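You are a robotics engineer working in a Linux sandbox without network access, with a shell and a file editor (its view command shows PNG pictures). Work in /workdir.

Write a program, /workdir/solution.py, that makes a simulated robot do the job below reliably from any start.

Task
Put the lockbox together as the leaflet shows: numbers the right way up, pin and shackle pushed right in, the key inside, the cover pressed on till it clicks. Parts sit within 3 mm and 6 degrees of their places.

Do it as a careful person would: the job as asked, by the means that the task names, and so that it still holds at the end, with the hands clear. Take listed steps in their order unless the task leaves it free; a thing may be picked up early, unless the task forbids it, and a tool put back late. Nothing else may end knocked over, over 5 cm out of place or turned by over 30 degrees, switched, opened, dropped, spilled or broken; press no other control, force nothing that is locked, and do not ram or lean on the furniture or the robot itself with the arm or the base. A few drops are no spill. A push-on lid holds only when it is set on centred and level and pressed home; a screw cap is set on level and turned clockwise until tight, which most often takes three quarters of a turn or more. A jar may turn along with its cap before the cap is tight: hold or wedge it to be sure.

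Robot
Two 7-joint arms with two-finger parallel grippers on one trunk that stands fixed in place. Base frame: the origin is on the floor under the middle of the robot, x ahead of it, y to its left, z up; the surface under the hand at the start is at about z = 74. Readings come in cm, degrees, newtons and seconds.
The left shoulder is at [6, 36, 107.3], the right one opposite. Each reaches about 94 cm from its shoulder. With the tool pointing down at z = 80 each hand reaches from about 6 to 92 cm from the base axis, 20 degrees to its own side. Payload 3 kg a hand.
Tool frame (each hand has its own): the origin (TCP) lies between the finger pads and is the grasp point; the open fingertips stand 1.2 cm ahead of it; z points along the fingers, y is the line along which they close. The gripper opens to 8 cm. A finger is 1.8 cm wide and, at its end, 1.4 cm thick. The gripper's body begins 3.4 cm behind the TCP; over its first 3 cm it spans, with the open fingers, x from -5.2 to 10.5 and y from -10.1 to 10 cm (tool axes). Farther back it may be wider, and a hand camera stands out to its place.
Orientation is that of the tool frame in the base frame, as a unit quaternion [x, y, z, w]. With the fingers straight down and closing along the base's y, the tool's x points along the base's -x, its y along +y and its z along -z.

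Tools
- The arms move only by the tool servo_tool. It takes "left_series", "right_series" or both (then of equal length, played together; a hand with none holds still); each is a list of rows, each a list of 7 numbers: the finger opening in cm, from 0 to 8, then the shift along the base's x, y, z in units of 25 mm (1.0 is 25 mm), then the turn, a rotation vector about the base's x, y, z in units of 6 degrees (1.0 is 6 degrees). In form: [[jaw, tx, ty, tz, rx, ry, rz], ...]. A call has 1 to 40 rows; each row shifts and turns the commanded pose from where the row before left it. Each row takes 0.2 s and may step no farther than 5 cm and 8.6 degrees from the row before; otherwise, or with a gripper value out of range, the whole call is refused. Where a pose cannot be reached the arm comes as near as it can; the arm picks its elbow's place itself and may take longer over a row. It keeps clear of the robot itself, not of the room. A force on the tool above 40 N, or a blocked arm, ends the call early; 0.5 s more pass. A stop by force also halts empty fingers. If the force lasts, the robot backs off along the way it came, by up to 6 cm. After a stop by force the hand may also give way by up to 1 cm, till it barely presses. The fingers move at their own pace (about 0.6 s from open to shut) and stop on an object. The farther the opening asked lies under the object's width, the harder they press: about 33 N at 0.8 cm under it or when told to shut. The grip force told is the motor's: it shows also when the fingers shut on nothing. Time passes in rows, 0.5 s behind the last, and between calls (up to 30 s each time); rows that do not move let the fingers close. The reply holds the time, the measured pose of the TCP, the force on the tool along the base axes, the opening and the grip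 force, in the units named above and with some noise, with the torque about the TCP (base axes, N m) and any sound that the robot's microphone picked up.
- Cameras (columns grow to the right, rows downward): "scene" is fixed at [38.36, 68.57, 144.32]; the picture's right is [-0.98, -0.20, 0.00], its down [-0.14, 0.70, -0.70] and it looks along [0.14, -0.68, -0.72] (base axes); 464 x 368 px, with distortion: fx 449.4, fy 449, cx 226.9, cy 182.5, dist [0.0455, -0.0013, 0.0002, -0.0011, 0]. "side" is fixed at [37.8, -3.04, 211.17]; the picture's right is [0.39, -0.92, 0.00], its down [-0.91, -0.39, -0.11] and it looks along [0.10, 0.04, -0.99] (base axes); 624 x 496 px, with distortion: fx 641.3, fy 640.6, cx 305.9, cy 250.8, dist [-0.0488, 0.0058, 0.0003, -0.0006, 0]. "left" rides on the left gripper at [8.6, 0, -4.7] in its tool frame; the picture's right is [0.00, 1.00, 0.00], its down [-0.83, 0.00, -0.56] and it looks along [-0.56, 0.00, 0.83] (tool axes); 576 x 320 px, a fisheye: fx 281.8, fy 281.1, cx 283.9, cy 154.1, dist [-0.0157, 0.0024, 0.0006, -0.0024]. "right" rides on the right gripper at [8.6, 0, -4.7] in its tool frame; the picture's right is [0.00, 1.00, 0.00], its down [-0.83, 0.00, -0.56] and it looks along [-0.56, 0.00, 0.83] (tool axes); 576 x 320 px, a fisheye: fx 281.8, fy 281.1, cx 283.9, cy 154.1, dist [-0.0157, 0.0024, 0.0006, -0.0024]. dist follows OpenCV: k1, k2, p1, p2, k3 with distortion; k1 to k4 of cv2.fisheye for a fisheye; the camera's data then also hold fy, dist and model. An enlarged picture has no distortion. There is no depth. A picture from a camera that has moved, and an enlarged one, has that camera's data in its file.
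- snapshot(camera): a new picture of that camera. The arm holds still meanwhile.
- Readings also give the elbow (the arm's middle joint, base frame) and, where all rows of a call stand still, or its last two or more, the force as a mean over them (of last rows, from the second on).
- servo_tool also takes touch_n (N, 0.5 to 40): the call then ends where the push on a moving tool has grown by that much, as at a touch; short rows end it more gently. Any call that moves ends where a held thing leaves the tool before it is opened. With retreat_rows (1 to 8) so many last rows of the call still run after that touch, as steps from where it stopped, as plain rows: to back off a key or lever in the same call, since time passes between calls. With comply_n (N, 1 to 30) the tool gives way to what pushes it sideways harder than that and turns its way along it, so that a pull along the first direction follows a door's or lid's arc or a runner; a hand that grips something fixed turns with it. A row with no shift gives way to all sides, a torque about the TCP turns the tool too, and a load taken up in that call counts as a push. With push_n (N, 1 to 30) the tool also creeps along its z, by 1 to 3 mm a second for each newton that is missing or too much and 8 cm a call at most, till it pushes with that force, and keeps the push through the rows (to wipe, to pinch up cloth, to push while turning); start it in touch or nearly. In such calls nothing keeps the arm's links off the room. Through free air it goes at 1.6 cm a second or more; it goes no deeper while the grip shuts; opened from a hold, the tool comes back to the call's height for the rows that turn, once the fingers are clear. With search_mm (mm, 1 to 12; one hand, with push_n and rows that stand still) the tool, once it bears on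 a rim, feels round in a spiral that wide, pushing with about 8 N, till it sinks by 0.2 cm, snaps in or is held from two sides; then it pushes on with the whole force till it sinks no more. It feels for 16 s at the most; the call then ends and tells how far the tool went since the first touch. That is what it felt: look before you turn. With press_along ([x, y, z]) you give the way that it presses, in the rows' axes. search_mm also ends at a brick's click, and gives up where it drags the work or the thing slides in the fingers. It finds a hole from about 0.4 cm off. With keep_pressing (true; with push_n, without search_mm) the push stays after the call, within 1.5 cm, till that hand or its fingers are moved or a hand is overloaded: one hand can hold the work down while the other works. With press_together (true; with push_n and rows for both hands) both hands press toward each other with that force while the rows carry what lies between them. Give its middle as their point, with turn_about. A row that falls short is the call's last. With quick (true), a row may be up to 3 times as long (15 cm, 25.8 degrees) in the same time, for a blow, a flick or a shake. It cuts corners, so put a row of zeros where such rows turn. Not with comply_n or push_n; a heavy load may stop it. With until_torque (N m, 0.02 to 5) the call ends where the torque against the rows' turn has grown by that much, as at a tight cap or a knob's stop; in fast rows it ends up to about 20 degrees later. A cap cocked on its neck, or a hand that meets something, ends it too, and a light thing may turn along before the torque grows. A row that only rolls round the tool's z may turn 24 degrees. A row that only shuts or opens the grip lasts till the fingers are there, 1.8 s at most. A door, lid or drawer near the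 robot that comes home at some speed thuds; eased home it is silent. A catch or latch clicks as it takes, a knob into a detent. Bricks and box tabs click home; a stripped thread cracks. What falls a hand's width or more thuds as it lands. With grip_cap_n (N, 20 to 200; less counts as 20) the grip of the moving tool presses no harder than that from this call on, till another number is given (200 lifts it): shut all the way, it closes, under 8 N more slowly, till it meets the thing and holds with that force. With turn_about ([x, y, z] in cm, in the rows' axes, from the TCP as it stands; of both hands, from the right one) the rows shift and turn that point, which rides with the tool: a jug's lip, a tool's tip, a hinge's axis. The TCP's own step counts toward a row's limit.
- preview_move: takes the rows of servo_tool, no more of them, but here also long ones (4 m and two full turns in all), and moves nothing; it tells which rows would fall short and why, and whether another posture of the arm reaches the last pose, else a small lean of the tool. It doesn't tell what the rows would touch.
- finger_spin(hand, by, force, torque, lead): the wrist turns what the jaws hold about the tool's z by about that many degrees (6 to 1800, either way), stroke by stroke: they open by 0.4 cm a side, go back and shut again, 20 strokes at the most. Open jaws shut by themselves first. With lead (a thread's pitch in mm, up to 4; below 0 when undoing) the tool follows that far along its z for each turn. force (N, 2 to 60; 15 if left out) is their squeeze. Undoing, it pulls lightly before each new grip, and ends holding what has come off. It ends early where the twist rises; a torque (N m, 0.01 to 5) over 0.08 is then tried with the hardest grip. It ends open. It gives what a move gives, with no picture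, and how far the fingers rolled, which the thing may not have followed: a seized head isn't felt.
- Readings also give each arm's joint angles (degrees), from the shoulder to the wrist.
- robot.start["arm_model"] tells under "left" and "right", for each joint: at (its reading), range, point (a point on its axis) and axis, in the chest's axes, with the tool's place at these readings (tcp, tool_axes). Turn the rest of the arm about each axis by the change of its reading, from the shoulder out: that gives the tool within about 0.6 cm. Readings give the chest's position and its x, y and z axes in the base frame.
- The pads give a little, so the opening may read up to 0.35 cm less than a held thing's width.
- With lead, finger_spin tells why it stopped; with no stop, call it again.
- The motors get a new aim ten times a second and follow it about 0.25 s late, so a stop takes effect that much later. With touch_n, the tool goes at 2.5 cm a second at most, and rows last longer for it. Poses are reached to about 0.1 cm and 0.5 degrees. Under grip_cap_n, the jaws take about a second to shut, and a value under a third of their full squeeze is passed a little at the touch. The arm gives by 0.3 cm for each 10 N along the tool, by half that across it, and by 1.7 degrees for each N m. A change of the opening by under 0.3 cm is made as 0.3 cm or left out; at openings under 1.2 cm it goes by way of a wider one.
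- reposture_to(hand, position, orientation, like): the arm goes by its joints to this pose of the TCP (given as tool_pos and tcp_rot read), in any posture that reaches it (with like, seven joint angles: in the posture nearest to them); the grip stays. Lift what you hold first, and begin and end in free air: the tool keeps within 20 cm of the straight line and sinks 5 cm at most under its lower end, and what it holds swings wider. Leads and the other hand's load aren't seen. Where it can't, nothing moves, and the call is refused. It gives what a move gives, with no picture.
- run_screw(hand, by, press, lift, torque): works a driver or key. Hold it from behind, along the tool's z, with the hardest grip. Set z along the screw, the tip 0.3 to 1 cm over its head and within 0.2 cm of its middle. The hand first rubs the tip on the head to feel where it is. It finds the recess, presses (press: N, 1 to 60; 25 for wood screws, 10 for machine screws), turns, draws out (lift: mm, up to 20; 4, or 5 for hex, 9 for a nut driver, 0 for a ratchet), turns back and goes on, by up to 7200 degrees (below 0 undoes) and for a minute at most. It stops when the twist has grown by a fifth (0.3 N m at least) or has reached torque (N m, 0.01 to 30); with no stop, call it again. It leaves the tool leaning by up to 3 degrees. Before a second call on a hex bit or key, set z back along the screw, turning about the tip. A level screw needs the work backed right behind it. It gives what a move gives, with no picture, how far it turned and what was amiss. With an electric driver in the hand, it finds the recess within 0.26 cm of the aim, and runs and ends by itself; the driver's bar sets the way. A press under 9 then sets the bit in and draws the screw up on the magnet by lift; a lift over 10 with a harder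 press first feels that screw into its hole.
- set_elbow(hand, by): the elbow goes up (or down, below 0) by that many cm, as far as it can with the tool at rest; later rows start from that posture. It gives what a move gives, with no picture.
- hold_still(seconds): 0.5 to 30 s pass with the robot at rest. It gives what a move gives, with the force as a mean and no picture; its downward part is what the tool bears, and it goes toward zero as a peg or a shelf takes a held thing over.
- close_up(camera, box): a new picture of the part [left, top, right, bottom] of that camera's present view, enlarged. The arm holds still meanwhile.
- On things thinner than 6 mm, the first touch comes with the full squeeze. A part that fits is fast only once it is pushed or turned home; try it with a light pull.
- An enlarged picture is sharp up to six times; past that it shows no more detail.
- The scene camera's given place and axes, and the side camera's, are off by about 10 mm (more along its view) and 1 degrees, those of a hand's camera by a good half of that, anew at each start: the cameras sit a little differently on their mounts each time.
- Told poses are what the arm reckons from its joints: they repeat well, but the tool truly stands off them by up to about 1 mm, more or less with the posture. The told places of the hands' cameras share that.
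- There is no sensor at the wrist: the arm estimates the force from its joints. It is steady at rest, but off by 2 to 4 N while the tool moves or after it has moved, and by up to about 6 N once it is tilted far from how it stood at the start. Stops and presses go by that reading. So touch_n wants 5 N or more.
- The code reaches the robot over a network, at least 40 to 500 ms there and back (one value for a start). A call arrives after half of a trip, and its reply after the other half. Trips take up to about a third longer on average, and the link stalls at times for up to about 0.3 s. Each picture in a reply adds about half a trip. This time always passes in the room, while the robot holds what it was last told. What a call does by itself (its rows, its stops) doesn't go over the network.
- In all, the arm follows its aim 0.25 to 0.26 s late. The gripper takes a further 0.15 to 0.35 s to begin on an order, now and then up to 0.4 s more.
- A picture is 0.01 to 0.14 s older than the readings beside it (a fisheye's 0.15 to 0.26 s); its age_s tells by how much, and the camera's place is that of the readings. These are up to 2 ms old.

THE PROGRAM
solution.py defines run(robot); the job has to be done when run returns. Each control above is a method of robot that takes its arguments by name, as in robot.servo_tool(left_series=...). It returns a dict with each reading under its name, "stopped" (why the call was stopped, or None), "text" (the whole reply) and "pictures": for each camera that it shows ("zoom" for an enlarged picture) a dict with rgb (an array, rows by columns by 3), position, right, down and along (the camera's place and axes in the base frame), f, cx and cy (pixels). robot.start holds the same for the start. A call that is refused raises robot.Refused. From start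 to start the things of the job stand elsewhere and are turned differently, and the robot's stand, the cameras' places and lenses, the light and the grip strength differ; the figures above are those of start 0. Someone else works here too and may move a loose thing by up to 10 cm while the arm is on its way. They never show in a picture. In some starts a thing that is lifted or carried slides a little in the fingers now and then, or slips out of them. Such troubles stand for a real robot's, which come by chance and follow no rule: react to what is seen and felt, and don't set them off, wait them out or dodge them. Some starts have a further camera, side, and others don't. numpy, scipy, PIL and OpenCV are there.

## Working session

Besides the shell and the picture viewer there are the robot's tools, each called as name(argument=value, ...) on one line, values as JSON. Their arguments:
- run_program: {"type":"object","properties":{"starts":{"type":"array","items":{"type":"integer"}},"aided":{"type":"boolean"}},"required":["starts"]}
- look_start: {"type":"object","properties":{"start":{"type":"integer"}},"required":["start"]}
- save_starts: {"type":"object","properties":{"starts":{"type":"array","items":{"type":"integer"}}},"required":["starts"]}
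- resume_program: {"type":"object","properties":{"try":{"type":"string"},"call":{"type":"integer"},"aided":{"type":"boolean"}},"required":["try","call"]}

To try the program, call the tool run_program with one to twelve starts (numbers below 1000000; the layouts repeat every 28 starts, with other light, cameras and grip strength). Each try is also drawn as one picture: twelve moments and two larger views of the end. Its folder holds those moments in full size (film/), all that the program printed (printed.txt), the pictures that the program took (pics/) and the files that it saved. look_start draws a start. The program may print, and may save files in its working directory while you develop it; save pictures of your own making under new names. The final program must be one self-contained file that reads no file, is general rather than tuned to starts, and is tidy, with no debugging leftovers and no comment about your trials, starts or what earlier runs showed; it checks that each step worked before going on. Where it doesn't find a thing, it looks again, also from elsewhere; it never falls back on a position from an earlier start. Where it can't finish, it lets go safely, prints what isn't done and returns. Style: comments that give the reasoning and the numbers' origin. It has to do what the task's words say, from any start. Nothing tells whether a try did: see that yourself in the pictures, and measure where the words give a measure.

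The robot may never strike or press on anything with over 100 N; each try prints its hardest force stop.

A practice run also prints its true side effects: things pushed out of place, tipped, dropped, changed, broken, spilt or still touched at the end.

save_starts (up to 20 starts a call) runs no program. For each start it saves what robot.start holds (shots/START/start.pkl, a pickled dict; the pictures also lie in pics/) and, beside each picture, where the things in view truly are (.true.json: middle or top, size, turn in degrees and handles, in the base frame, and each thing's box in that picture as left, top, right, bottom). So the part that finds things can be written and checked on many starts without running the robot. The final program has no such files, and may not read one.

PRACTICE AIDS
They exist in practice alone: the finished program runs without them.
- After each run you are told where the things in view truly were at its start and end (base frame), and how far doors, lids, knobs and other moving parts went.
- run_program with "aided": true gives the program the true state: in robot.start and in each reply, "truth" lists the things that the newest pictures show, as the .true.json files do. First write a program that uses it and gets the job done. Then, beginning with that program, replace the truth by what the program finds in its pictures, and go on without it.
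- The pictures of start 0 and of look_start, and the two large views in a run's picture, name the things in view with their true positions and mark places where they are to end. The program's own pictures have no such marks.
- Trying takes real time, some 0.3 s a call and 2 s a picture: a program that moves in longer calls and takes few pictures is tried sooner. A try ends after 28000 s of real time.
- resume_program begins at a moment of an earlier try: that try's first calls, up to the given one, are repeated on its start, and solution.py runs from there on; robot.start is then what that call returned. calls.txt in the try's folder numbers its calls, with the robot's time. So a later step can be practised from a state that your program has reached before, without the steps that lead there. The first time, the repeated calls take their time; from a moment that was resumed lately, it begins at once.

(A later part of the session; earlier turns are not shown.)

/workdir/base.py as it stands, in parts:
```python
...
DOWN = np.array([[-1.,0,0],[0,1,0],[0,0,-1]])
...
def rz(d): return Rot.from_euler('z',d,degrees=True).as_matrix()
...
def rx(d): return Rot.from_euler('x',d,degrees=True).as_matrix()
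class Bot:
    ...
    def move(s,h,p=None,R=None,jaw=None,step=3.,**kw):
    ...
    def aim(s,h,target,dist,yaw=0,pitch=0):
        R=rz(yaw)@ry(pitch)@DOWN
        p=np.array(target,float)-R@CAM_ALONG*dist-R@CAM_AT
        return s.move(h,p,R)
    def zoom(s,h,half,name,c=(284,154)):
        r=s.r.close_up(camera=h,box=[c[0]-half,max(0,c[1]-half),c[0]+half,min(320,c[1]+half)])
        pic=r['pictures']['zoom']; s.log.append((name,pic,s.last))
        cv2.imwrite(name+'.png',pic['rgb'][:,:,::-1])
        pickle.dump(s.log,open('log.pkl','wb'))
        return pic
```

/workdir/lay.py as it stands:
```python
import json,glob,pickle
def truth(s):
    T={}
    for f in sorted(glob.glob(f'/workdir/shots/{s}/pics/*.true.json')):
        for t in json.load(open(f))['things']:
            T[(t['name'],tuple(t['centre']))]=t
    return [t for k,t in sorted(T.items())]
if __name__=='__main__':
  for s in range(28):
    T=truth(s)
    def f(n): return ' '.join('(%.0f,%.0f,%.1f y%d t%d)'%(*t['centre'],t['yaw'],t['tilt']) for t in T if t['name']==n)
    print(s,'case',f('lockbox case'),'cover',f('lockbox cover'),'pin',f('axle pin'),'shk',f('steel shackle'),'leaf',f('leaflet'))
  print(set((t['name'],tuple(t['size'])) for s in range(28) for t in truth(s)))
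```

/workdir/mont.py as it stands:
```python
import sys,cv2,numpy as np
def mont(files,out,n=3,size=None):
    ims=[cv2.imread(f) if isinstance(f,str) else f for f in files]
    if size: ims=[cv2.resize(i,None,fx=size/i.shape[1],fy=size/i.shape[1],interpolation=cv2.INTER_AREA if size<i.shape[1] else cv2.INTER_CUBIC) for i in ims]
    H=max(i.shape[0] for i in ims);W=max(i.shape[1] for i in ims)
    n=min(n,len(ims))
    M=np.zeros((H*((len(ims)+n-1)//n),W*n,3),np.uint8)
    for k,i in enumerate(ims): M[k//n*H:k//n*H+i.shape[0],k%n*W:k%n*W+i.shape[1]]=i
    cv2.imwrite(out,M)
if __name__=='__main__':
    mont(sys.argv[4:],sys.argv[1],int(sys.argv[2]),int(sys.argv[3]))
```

View /workdir/v/a.png

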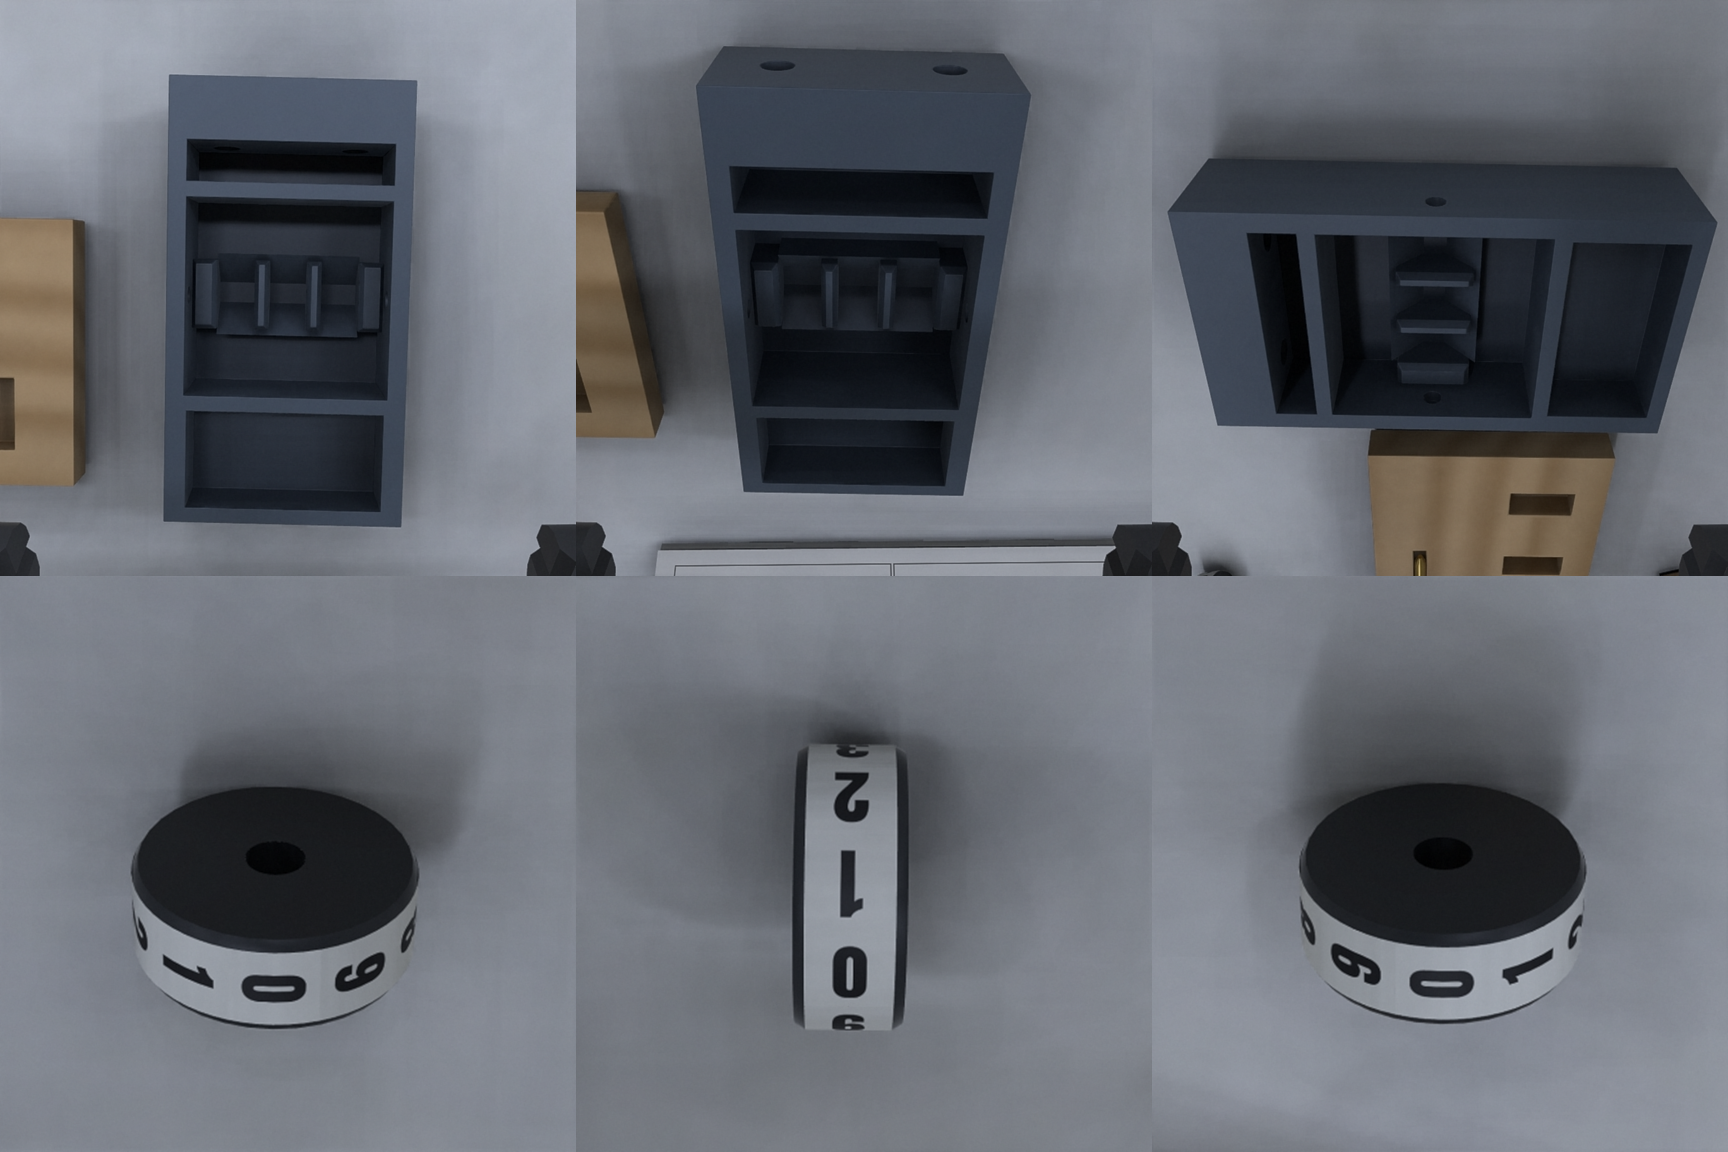

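View /workdir/v/b.png

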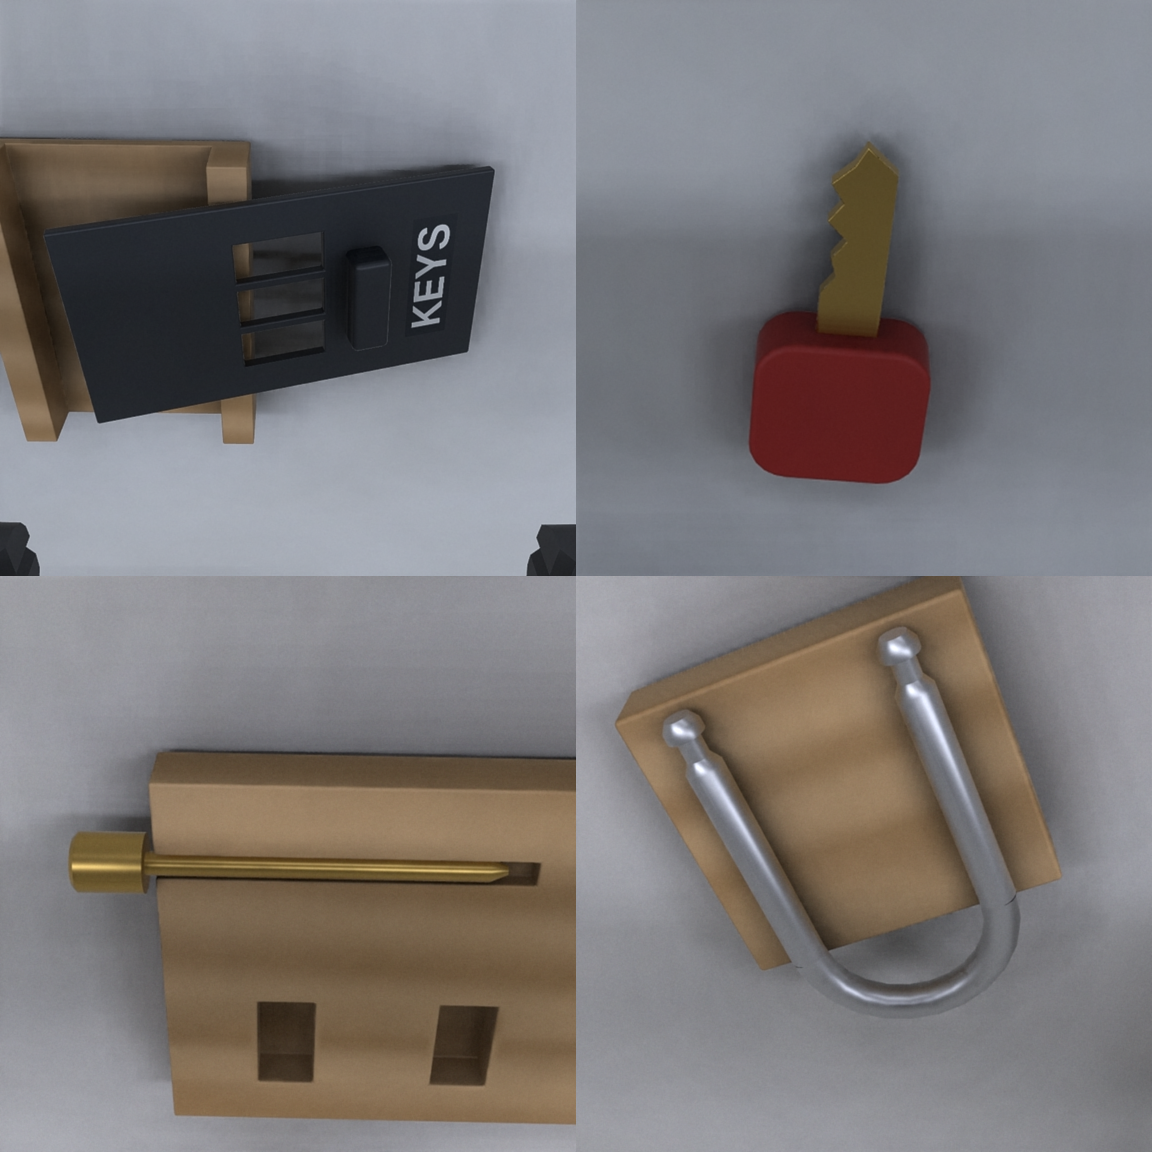

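```bash
cd /workdir; python3 -c "
from lay import truth
for t in truth(13): print(t)"
cat > exp.py <<'E'
def run(robot):
    b=Bot(robot)
    T={t['name']:t for t in robot.start['truth']}
    c=T['lockbox case']; C=np.array(c['centre']); y=c['yaw']
    b.move('left',[50,35,105])
    k=0
    for yaw,pitch in [(0,34),(0,0),(0,-20),(90,0),(90,-20),(-90,0),(-90,-20),(45,10),(-45,10),(150,0)]:
        b.aim('right',C+[0,0,.5],24 if pitch>=0 else 26,yaw,pitch)
        b.zoom('right',100,'case%d'%k)
        b.zoom('right',48,'caseZ%d'%k); k+=1
    b.aim('right',C+[0,0,.5],30,75,0)
    b.move('right',[50,-30,100],DOWN)
    c=T['lockbox cover']; C=np.array(c['centre']); y=c['yaw']
    k=0
    for yaw,pitch in [(0,34),(0,0),(-90,-10),(70,-10)]:
        b.aim('left',C,24,yaw,pitch)
        b.zoom('left',100,'cover%d'%k); k+=1
    H=C+rz(y)@[0,-2.7,0]
    R=rz(y+180)@DOWN
    b.move('left',[H[0],H[1],84],R,jaw=4)
    b.move('left',[H[0],H[1],78.2],R,jaw=4,step=1)
    b.move('left',jaw=0)
    print(b.last['text'])
    b.move('left',[H[0],H[1],95],step=1)
    print(robot.hold_still(seconds=1)['text'])
    b.zoom('left',150,'held')
    b.move('left',[55,10,110],rz(0)@rx(-60)@DOWN)
    tgt=b.p['left']+b.R['left']@[0,0,2]
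    for k,(yaw,pitch,d) in enumerate([(90,-30,36),(60,-45,36),(120,-40,36)]):
        b.aim('right',tgt,d,yaw,pitch)
        b.zoom('right',80,'under%d'%k)
E
cat base.py exp.py > solution.py
```

```text
{'name': 'axle pin', 'centre': [53.6, -36.8, 74.5], 'size': [9.1, 1.3, 1.3], 'yaw': -8.0, 'tilt': 26, 'foot_top_z': [73.4, 75.6], 'box': [403, 190, 425, 227]}
{'name': 'cover rest block', 'centre': [53.0, 20.0, 75.2], 'size': [9.2, 12.0, 2.4], 'yaw': -108.0, 'tilt': 0, 'foot_top_z': [74.0, 76.4], 'box': [171, 312, 219, 381]}
{'name': 'door key', 'centre': [49.9, 0.3, 74.5], 'size': [5.6, 2.6, 1.0], 'yaw': -60.0, 'tilt': 0, 'foot_top_z': [74.0, 75.0], 'box': [269, 298, 287, 324]}
{'name': 'leaflet', 'centre': [94.2, 0.5, 87.3], 'size': [42.0, 19.3, 26.5], 'yaw': -92.0, 'tilt': 0, 'foot_top_z': [74.0, 100.5], 'box': [40, 21, 279, 213]}
{'name': 'lockbox case', 'centre': [68.3, -3.0, 75.9], 'size': [7.8, 14.4, 3.8], 'yaw': -90.0, 'tilt': 0, 'foot_top_z': [74.0, 77.8], 'box': [215, 192, 282, 268]}
{'name': 'lockbox cover', 'centre': [53.0, 20.0, 76.5], 'size': [7.8, 14.4, 3.1], 'yaw': -108.0, 'tilt': 0, 'foot_top_z': [74.9, 78.0], 'box': [174, 307, 215, 384]}
{'name': 'number wheel', 'centre': [56.2, -7.4, 75.5], 'size': [1.2, 3.1, 3.1], 'yaw': 60.0, 'tilt': 0, 'foot_top_z': [74.0, 77.1], 'box': [292, 257, 298, 273]}
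{'name': 'number wheel', 'centre': [57.0, -2.3, 75.5], 'size': [1.2, 3.1, 3.1], 'yaw': 152.0, 'tilt': 0, 'foot_top_z': [74.0, 77.1], 'box': [266, 269, 281, 279]}
{'name': 'number wheel', 'centre': [58.7, -12.7, 75.5], 'size': [1.2, 3.1, 3.1], 'yaw': 133.0, 'tilt': 0, 'foot_top_z': [74.0, 77.1], 'box': [303, 237, 318, 249]}
{'name': 'shackle block', 'centre': [76.0, -21.8, 74.9], 'size': [7.2, 6.8, 1.8], 'yaw': -75.0, 'tilt': 0, 'foot_top_z': [74.0, 75.8], 'box': [282, 143, 325, 184]}
{'name': 'steel shackle', 'centre': [77.2, -21.5, 76.2], 'size': [5.7, 9.0, 1.0], 'yaw': -75.0, 'tilt': 0, 'foot_top_z': [75.7, 76.8], 'box': [282, 142, 321, 177]}
{'name': 'wheel holder', 'centre': [56.0, -25.0, 74.8], 'size': [14.0, 9.6, 1.6], 'yaw': -90.0, 'tilt': 0, 'foot_top_z': [74.0, 75.6], 'box': [326, 192, 404, 260]}
```

run_program(starts=[13], aided=true)

```text
start 13: the program ran to its end; ended at 80 s after 54 calls; force stops 0; side effects: lockbox cover is still touched; picture: runs/005_start13/film.png
truly, at the start (base frame, cm): lockbox case middle [68.3, -3.0, 75.9], turned -90.0 degrees; number wheel middle [58.7, -12.7, 75.5], turned 133.0 degrees; number wheel middle [57.0, -2.3, 75.5], turned 152.0 degrees; number wheel middle [56.2, -7.4, 75.5], turned 60.0 degrees; axle pin middle [53.6, -36.8, 74.5], turned -8.0 degrees; steel shackle middle [77.2, -21.5, 76.2], turned -75.0 degrees; door key middle [49.9, 0.3, 74.5], turned -60.0 degrees; lockbox cover middle [53.0, 20.0, 76.5], turned -108.0 degrees; cover rest block middle [53.0, 20.0, 75.2], turned -108.0 degrees; wheel holder middle [56.0, -25.0, 74.8], turned -90.0 degrees; shackle block middle [76.0, -21.8, 74.9], turned -75.0 degrees; leaflet middle [94.2, 0.5, 87.3], turned -92.0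 degrees
truly, at the end (base frame, cm): lockbox case middle [68.3, -3.0, 75.9], turned -90.0 degrees; number wheel middle [58.7, -12.7, 75.5], turned 133.0 degrees; number wheel middle [57.0, -2.3, 75.5], turned 152.0 degrees; number wheel middle [56.2, -7.4, 75.5], turned 60.0 degrees; axle pin middle [53.6, -36.8, 74.5], turned -8.0 degrees; steel shackle middle [77.2, -21.5, 76.2], turned -75.0 degrees; door key middle [49.9, 0.3, 74.5], turned -60.0 degrees; lockbox cover middle [55.2, 7.2, 111.5], turned -180.0 degrees; cover rest block middle [53.0, 20.0, 75.2], turned -108.0 degrees
t to [48.14 20.   91.67] err [ 0.11  0.02 -0.09] F [0.4, 0.7, 1.9] w 7.99 None
left to [53.   27.42 90.6 ] err [ 0.11  0.06 -0.05] F [-0.6, 1.9, 1.2] w 7.99 None
left to [50.46 13.02 90.6 ] err [ 0.11 -0.08 -0.03] F [1.2, 1.8, 0.9] w 7.99 None
left to [50.43 20.83 84.  ] err [ 0.07 -0.1  -0.08] F [-0.4, 1.5, 0.6] w 4.0 None
left to [50.43 20.83 78.2 ] err [ 0.07 -0.13 -0.03] F [-0.2, 2.7, 1.9] w 4.0 None
left to [50.43 20.83 78.2 ] err [ 0.07 -0.12 -0.03] F [0.1, 2.6, 2.1] w 1.26 None
clock: 62.5
left_tool_pos: [50.5, 20.71, 78.17]
left_tcp_rot: [-0.586, 0.81, 0.0, 0.0]
left_force: [0.1, 2.6, 2.1]
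left_mean force: [-0.07, 2.62, 2.07]
left_wrist_torque: [-0.18, 0.01, 0.06]
left_width: 1.26
left_finger_force: 27.6
left_joint angles: [18.5, 22.2, 0.4, 141.6, -0.4, 16.2, 91.0]
left_elbow: [24.58, 29.69, 133.41]
right_tool_pos: [49.92, -30.03, 100.0]
right_tcp_rot: [-0.002, 1.0, 0.0, 0.001]
right_force: [1.6, 0.4, -0.7]
right_mean force: [1.73, 0.34, -0.72]
right_wrist_torque: [-0.18, 0.1, -0.04]
right_width: 7.99
right_finger_force: 0.1
right_joint angles: [101.2, 68.8, -106.0, 138.0, 64.3, 84.5, -38.8]
right_elbow: [8.21, -6.4, 120.8]
left joints allow a turn about the tool's z of: [350.0, -70.0]
chest position: [0.01, 0.01, 107.29]
chest axes: [[1.0, 0.0, 0.0], [0.0, 1.0, 0.0], [0.0, 0.0, 1.0]]
left to [50.43 20.83 95.  ] err [ 0.06 -0.07 -0.01] F [1.8, 1.9, 1.2] w 1.26 None
clock: 68.3
left_tool_pos: [50.49, 20.76, 94.97]
left_tcp_rot: [-0.586, 0.81, 0.0, 0.0]
left_force: [1.9, 1.9, 1.4]
left_mean force: [1.79, 1.93, 1.43]
left_wrist_torque: [-0.11, 0.14, -0.18]
left_width: 1.26
left_finger_force: 28.0
left_joint angles: [18.5, -2.6, 0.4, 141.6, 0.1, 41.0, 90.7]
left_elbow: [12.41, 33.8, 139.19]
right_tool_pos: [49.94, -30.03, 99.99]
right_tcp_rot: [-0.002, 1.0, 0.0, 0.001]
right_force: [1.8, 0.5, -0.8]
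right_mean force: [1.75, 0.48, -0.78]
right_wrist_torque: [-0.13, 0.12, -0.05]
right_width: 7.99
right_finger_force: 0.1
right_joint angles: [101.2, 68.8, -106.0, 138.0, 64.3, 84.5, -38.8]
right_elbow: [8.21, -6.4, 120.8]
chest position: [0.01, 0.01, 107.29]
chest axes: [[1.0, 0.0, 0.0], [0.0, 1.0, 0.0], [0.0, 0.0, 1.0]]
left to [ 55.  10. 110.] err [ 0.05 -0.06 -0.07] F [1.5, -0.8, 0.3] w 1.26 None
right to [ 55.   -14.33 124.95] err [-0.02  0.04  0.03] F [2.6, -0.4, -2.6] w 7.99 None
right to [ 42.02 -14.21 118.55] err [-0.03 -0.05 -0.02] F [1.6, 1.9, -2.6] w 7.99 None
right to [ 67.51 -13.4  120.78] err [-0.   -0.03  0.07] F [1.5, -0.7, -3.0] w 7.99 None
```

```bash
cd /workdir/runs/005_start13; python3 ../../mont.py ../../v/a.png 3 576 under0.png under1.png under2.png held.png cover0.png cover3.png; python3 -c "
import cv2,numpy as np,sys
sys.path.insert(0,'../..')
from mont import mont
ims=[np.clip((cv2.imread('caseZ%d.png'%i).astype(float)-10)*3.2,0,255).astype(np.uint8) for i in (0,1,3,4,6,7)]
mont(ims,'../../v/b.png',3,576)"
```

```text
(no output)
```

View /workdir/v/a.png

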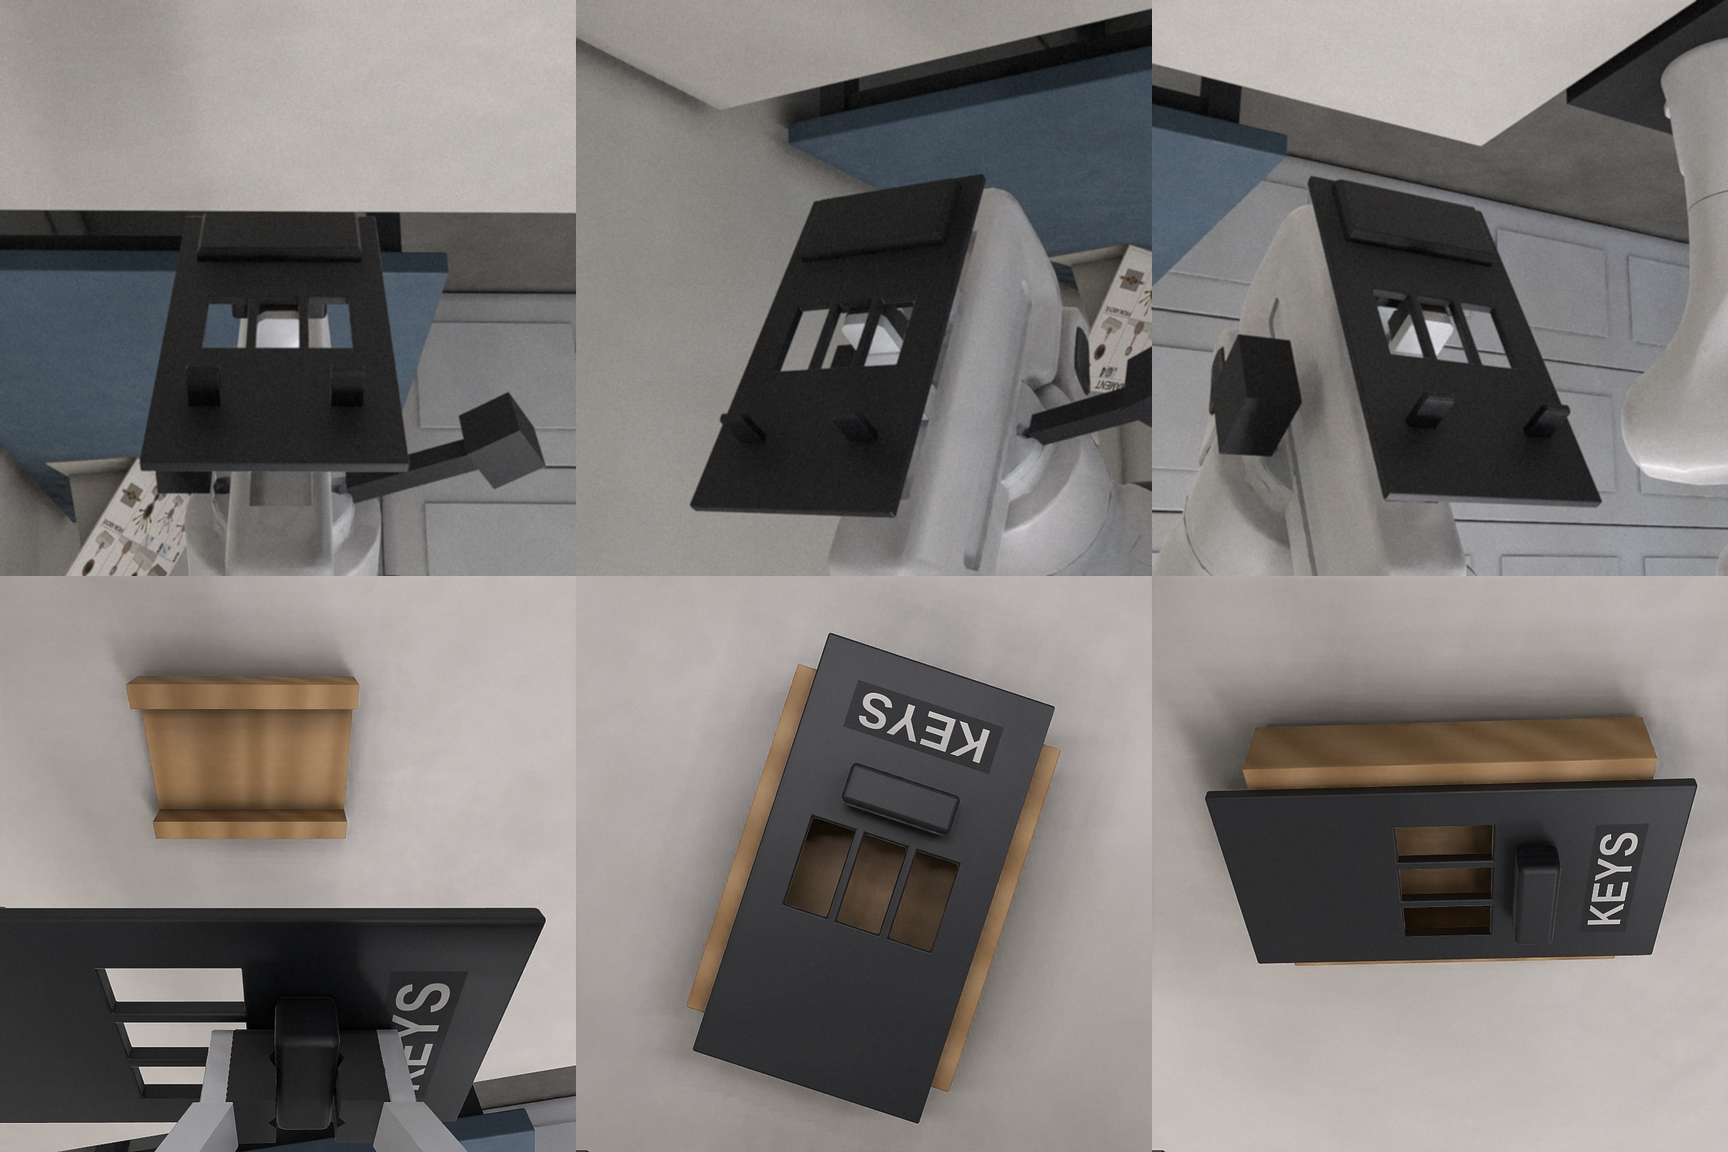

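View /workdir/v/b.png

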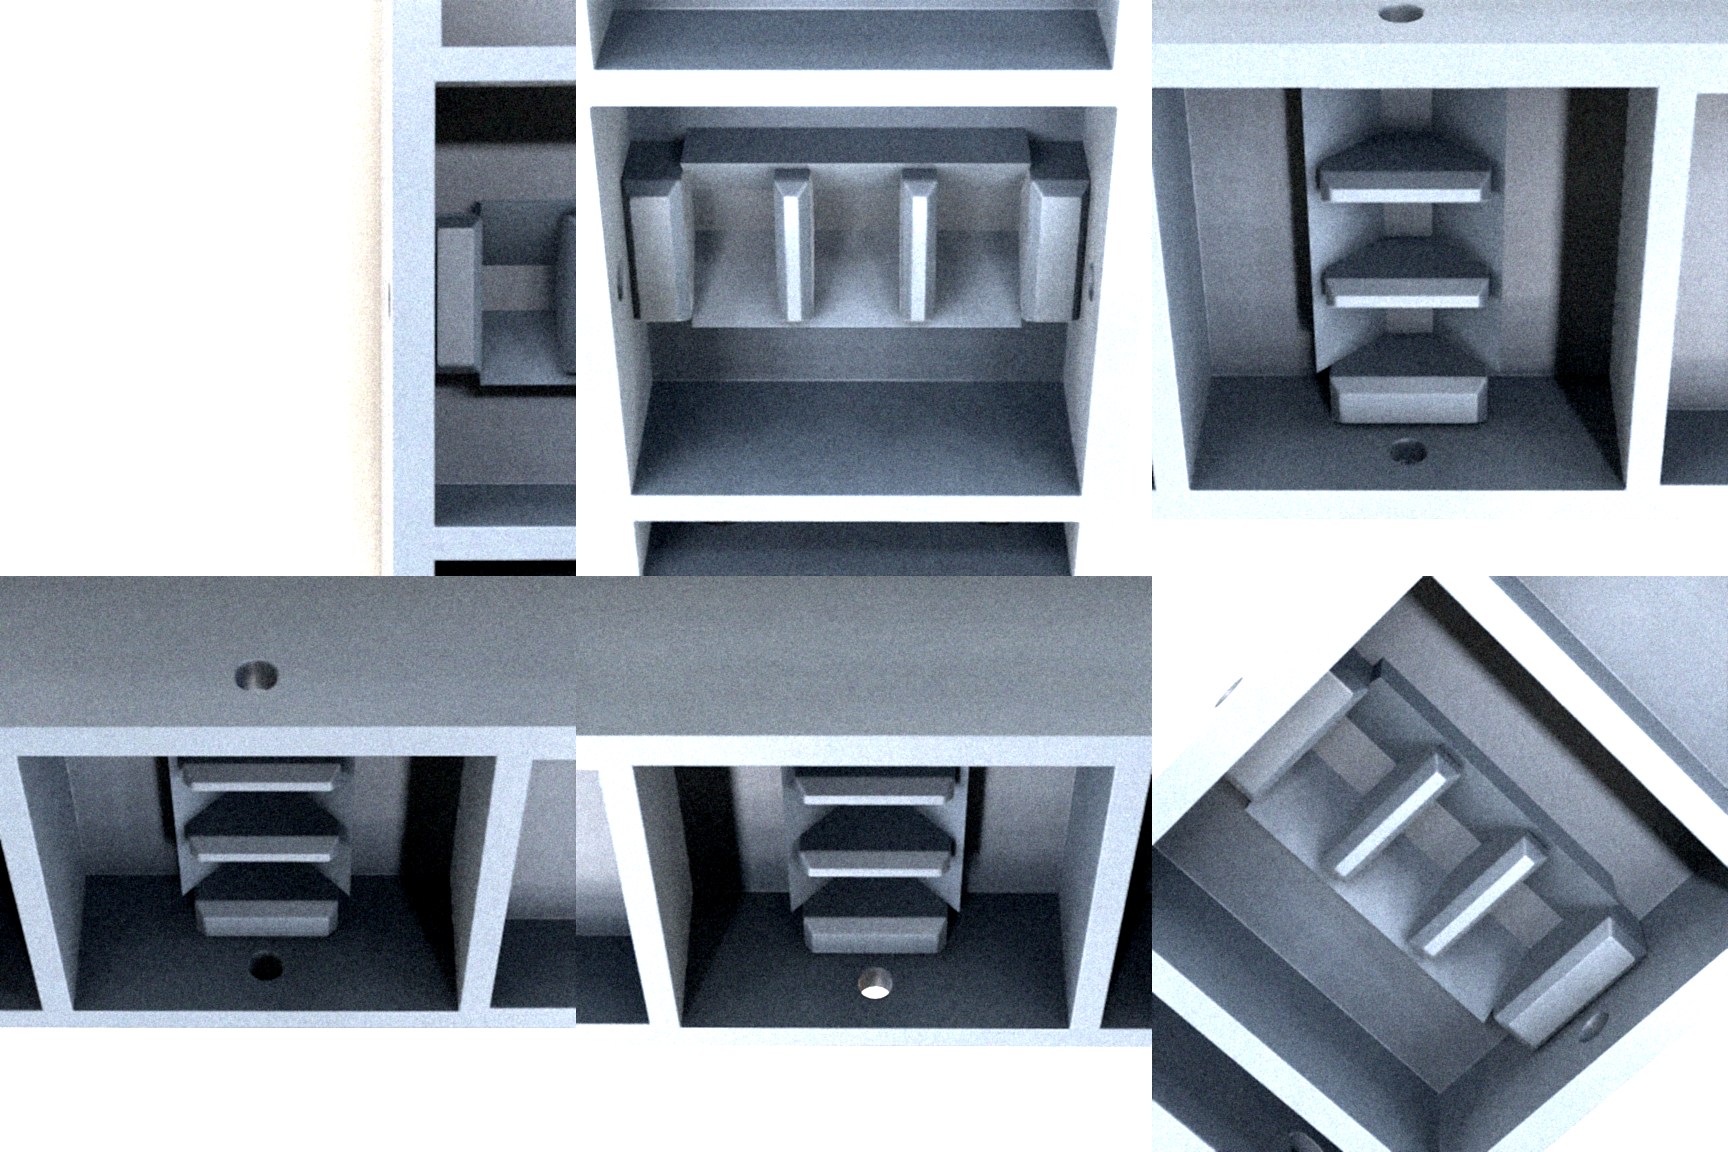

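```bash
cd /workdir; grep -v "^right_\|^left_\|chest" runs/005_start13/printed.txt | head -24; cat > geo0.py <<'E'
import pickle,numpy as np,cv2
from scipy.spatial.transform import Rotation as Rot
from scipy.optimize import least_squares
from scipy.ndimage import map_coordinates
def pose(p,R=np.eye(3)):
    T=np.eye(4);T[:3,:3]=R;T[:3,3]=p;return T
def twist(v): return pose(v[:3],Rot.from_rotvec(v[3:]).as_matrix())
def rz(d): return Rot.from_euler('z',d,degrees=True).as_matrix()
def ap(T,X): return np.asarray(X,float)@T[:3,:3].T+T[:3,3]
class V:
    def __init__(s,p):
        s.rgb=p['rgb'];s.f,s.cx,s.cy=p['f'],p['cx'],p['cy']
        R=np.array([p['right'],p['down'],p['along']]).T; u,_,vt=np.linalg.svd(R)
        s.T=pose(p['position'],u@vt); s.D=np.eye(4)
        s.g=cv2.GaussianBlur(np.sqrt(s.rgb.astype(np.float32).mean(2)),(0,0),.8)
    def proj(s,X,D=None):
        Y=ap(np.linalg.inv(s.T@(s.D if D is None else D)),X)
        return Y[...,:2]/Y[...,2:]*s.f+[s.cx,s.cy]
    def ray(s,uv):
        T=s.T@s.D; d=T[:3,:3]@[(uv[0]-s.cx)/s.f,(uv[1]-s.cy)/s.f,1]; return T[:3,3],d/np.linalg.norm(d)
def rect(x0,x1,y0,y1,z): 
    c=[(x0,y0,z),(x1,y0,z),(x1,y1,z),(x0,y1,z)]; return [(c[i],c[(i+1)%4]) for i in range(4)]
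def samp(segs,n=14):
    P=[];Tn=[]
    for a,b in segs:
        a=np.array(a,float);b=np.array(b,float)
        for t in np.linspace(.12,.88,n): P.append(a+(b-a)*t);Tn.append((b-a)/np.linalg.norm(b-a))
    return np.array(P),np.array(Tn)
def match(v,P,Tn,r):
    q=v.proj(P);t=v.proj(P+Tn*.05)-q;t/=np.linalg.norm(t,axis=1)[:,None];n=t[:,::-1]*[1,-1]
    o=np.arange(-r-1,r+2)
    pts=q[:,None,None]+n[:,None,None]*o[None,:,None,None]+t[:,None,None]*np.arange(-4,5)[None,None,:,None]
    I=map_coordinates(v.g,[pts[...,1],pts[...,0]],order=1,cval=np.nan).mean(2)
    G=np.abs(np.gradient(I,axis=1)); ok=np.isfinite(G).all(1); G=np.nan_to_num(G)
    k=G[:,1:-1].argmax(1)+1;i=np.arange(len(k));a,b,c=G[i,k-1],G[i,k],G[i,k+1]
    d=o[k]+np.clip(.5*(a-c)/np.minimum(a-2*b+c,-1e-9),-1,1)
    return q+n*d[:,None],n,ok&(b>.1)
def ortho(v,T,o,a,b,ra,rb,s=60):
    A=np.arange(ra[0],ra[1],1/s);B=np.arange(rb[1],rb[0],-1/s)
    X=np.array(o)+A[None,:,None]*np.array(a)+B[:,None,None]*np.array(b)
    q=v.proj(ap(T,X)).astype(np.float32)
    return cv2.remap(v.rgb,q[...,0],q[...,1],cv2.INTER_CUBIC)
def tri(obs,T=np.eye(4)):
    A=np.zeros((3,3));B=np.zeros(3);L=[]
    for v,uv in obs:
        o,d=v.ray(uv);M=np.eye(3)-np.outer(d,d);A+=M;B+=M@o;L.append((M,o))
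    X=np.linalg.solve(A,B)
    return ap(np.linalg.inv(T),X).round(3),round(max(np.linalg.norm(M@(X-o)) for M,o in L),3)
E
cat > m1.py <<'E'
from geo0 import *
import sys
from mont import mont
L={n:V(p) for n,p,_ in pickle.load(open('runs/005_start13/log.pkl','rb'))}
vs=[L['case%d'%i] for i in range(1,10)]
def corners(v):
    m=(v.rgb.astype(float).mean(2)<100).astype(np.uint8)
    return m
def model(d): 
    return rect(-d[0],d[0],-d[1],d[1],0)+rect(-d[2],d[2],d[3],d[4],0)+rect(-d[2],d[2],d[5],d[6],0)+rect(-d[2],d[2],d[7],d[8],0)
x=np.r_[68.3,-3,77.8,-90, np.zeros(6), 3.9,7.2,3.3,-6.6,-3.6,-3.1,3.2,3.7,5.1]
def TT(x): return pose(x[:3],rz(x[3]))
ims=[]
for it,r in enumerate([22,16,10,6,4,3,3,3]):
    P,Tn=samp(model(x[10:])); M=[]
    for v in vs:
        v.D=twist(x[4:10]); M.append(match(v,ap(TT(x),P),Tn@TT(x)[:3,:3].T,r))
    x0=x.copy()
    def f(x):
        P=ap(TT(x),samp(model(x[10:]))[0]);D=twist(x[4:10])
        return np.concatenate([((v.proj(P,D)-q)*n).sum(1)[ok] for v,(q,n,ok) in zip(vs,M)]+[(x[10:]-x0[10:])*(1000 if it<3 else .01)])
    s=least_squares(f,x,loss='cauchy',f_scale=r/4,x_scale='jac');x=s.x
    print(r,np.median(abs(s.fun)).round(3),(abs(s.fun)<1).mean().round(2),x.round(3))
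pickle.dump(x,open('v/x13.pkl','wb'))
P=ap(TT(x),samp(model(x[10:]))[0])
for v in vs:
    v.D=twist(x[4:10]);im=v.rgb[:,:,::-1].copy()
    for q in v.proj(P): cv2.circle(im,tuple(np.round(q).astype(int)),1,(0,0,255),-1)
    ims.append(im)
mont(ims[:6],'v/a.png',3,480)
E
python3 m1.py
```

```text
left to [ 50.  35. 105.] err [-0.03  0.04  0.03] F [0.6, 0.0, 2.6] w 7.99 None
right to [72.75 -3.   91.7 ] err [-2.25 -5.44  1.92] F [2.3, -0.5, -0.8] w 7.99 None
clock: 5.3
right hand out of reach, approached as far as the arm can: row 11 (row 11: the arm is stretched; short by 0.3 cm and 0.0 degrees)
right joints allow a turn about the tool's z of: [100.0, -240.0]
right to [63.44 -3.   91.57] err [-0.02 -0.06  0.05] F [2.2, -0.4, -1.5] w 7.99 None
right to [56.92 -3.   90.17] err [-0.08  0.02  0.  ] F [0.4, 0.6, 0.0] w 7.99 None
right to [68.3  -7.86 91.57] err [-0.04 -0.19 -0.  ] F [0.1, 0.8, -0.5] w 7.99 None
right to [ 68.3  -14.38  90.17] err [-0.06 -0.07 -0.01] F [-0.2, 0.3, -1.6] w 7.99 None
right to [68.3   1.86 91.57] err [-0.1   0.06 -0.08] F [2.1, -0.8, -1.3] w 7.99 None
right to [68.3   8.38 90.17] err [-0.04 -0.23 -0.04] F [0.4, 1.9, 1.3] w 7.99 None
right to [66.78 -4.52 92.19] err [ 0.04 -0.45 -0.01] F [2.0, 1.1, -0.6] w 7.99 None
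right to [66.78 -1.48 92.19] err [ 0.02 -0.46  0.  ] F [2.3, -0.9, -1.5] w 7.99 None
right to [72.51 -5.43 91.57] err [-2.86  1.45  0.29] F [1.1, -1.0, -2.0] w 7.99 None
clock: 37.4
right hand out of reach, approached as far as the arm can: row 11 (row 11: joint 7 at its end (1 is at the shoulder); short by 0.2 cm and 4.0 degrees)
right joints allow a turn about the tool's z of: [0.0, -330.0]
right to [ 66.17 -10.95  96.54] err [ 3.47  7.01 -4.68] F [1.0, -0.7, -1.9] w 7.99 None
clock: 38.9
right hand out of reach, approached as far as the arm can: row 1 (row 1: joint 7 at its end (1 is at the shoulder); short by 0.5 cm and 8.0 degrees)
right joints allow a turn about the tool's z of: [0.0, -330.0]
right to [ 50. -30. 100.] err [-0.12 -0.05  0.03] F [2.4, 1.4, -1.1] w 7.99 None
left to [57.45 20.   91.8 ] err [-0.03 -0.04  0.  ] F [-0.4, 2.3, 1.5] w 7.99 None
left to [48.14 20.   91.67] err [ 0.11  0.02 -0.09] F [0.4, 0.7, 1.9] w 7.99 None
22 4.06 0.11 [ 6.8452e+01 -2.9650e+00  7.8035e+01 -8.7347e+01 -6.9400e-01 -4.1100e-01
 -1.8500e-01 -4.6000e-02  3.0000e-02 -3.8000e-02  3.7980e+00  7.1250e+00
  3.5100e+00 -6.9160e+00 -3.6010e+00 -3.3170e+00  3.6240e+00  3.7000e+00
  5.1000e+00]
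16 1.639 0.37 [ 6.8518e+01 -3.0360e+00  7.7817e+01 -8.9584e+01  1.2000e-02  5.3700e-01
  2.5700e-01 -1.1000e-02  4.0000e-03 -5.0000e-03  3.7980e+00  7.0420e+00
  3.3970e+00 -7.0240e+00 -3.3210e+00 -3.3170e+00  3.7050e+00  3.7010e+00
  5.0140e+00]
10 1.049 0.48 [ 6.8527e+01 -3.0790e+00  7.7820e+01 -9.0048e+01  1.9800e-01  8.7600e-01
  2.8000e-01  1.0000e-03 -3.0000e-03  5.0000e-03  3.9180e+00  7.0240e+00
  3.2970e+00 -7.0240e+00 -3.2860e+00 -3.2860e+00  3.7050e+00  3.7010e+00
  5.0140e+00]
6 0.804 0.59 [ 6.8508e+01 -3.1030e+00  7.7758e+01 -9.0229e+01  2.5100e-01  8.9800e-01
  8.6100e-01  4.0000e-03 -6.0000e-03  7.0000e-03  3.8380e+00  6.8560e+00
  3.2190e+00 -6.8560e+00 -3.2030e+00 -3.2030e+00  3.6180e+00  3.6180e+00
  4.8860e+00]
4 0.74 0.62 [ 6.8505e+01 -3.1100e+00  7.7744e+01 -9.0255e+01  2.7100e-01  9.2600e-01
  8.9700e-01  6.0000e-03 -6.0000e-03  7.0000e-03  3.8270e+00  6.8470e+00
  3.2120e+00 -6.8460e+00 -3.2000e+00 -3.2000e+00  3.6130e+00  3.6130e+00
  4.8810e+00]
3 0.671 0.62 [ 6.8504e+01 -3.1160e+00  7.7734e+01 -9.0289e+01  2.8800e-01  9.3800e-01
  9.3800e-01  7.0000e-03 -7.0000e-03  8.0000e-03  3.8170e+00  6.8370e+00
  3.2040e+00 -6.8370e+00 -3.1970e+00 -3.1970e+00  3.6060e+00  3.6060e+00
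  4.8730e+00]
3 0.674 0.62 [ 6.8503e+01 -3.1160e+00  7.7732e+01 -9.0303e+01  2.9200e-01  9.3700e-01
  9.5500e-01  7.0000e-03 -7.0000e-03  8.0000e-03  3.8140e+00  6.8320e+00
  3.2030e+00 -6.8320e+00 -3.1950e+00 -3.1950e+00  3.6030e+00  3.6030e+00
  4.8690e+00]
3 0.672 0.62 [ 6.8504e+01 -3.1170e+00  7.7733e+01 -9.0297e+01  2.9000e-01  9.3900e-01
  9.4600e-01  7.0000e-03 -7.0000e-03  8.0000e-03  3.8150e+00  6.8340e+00
  3.2040e+00 -6.8340e+00 -3.1960e+00 -3.1960e+00  3.6040e+00  3.6040e+00
  4.8710e+00]
```

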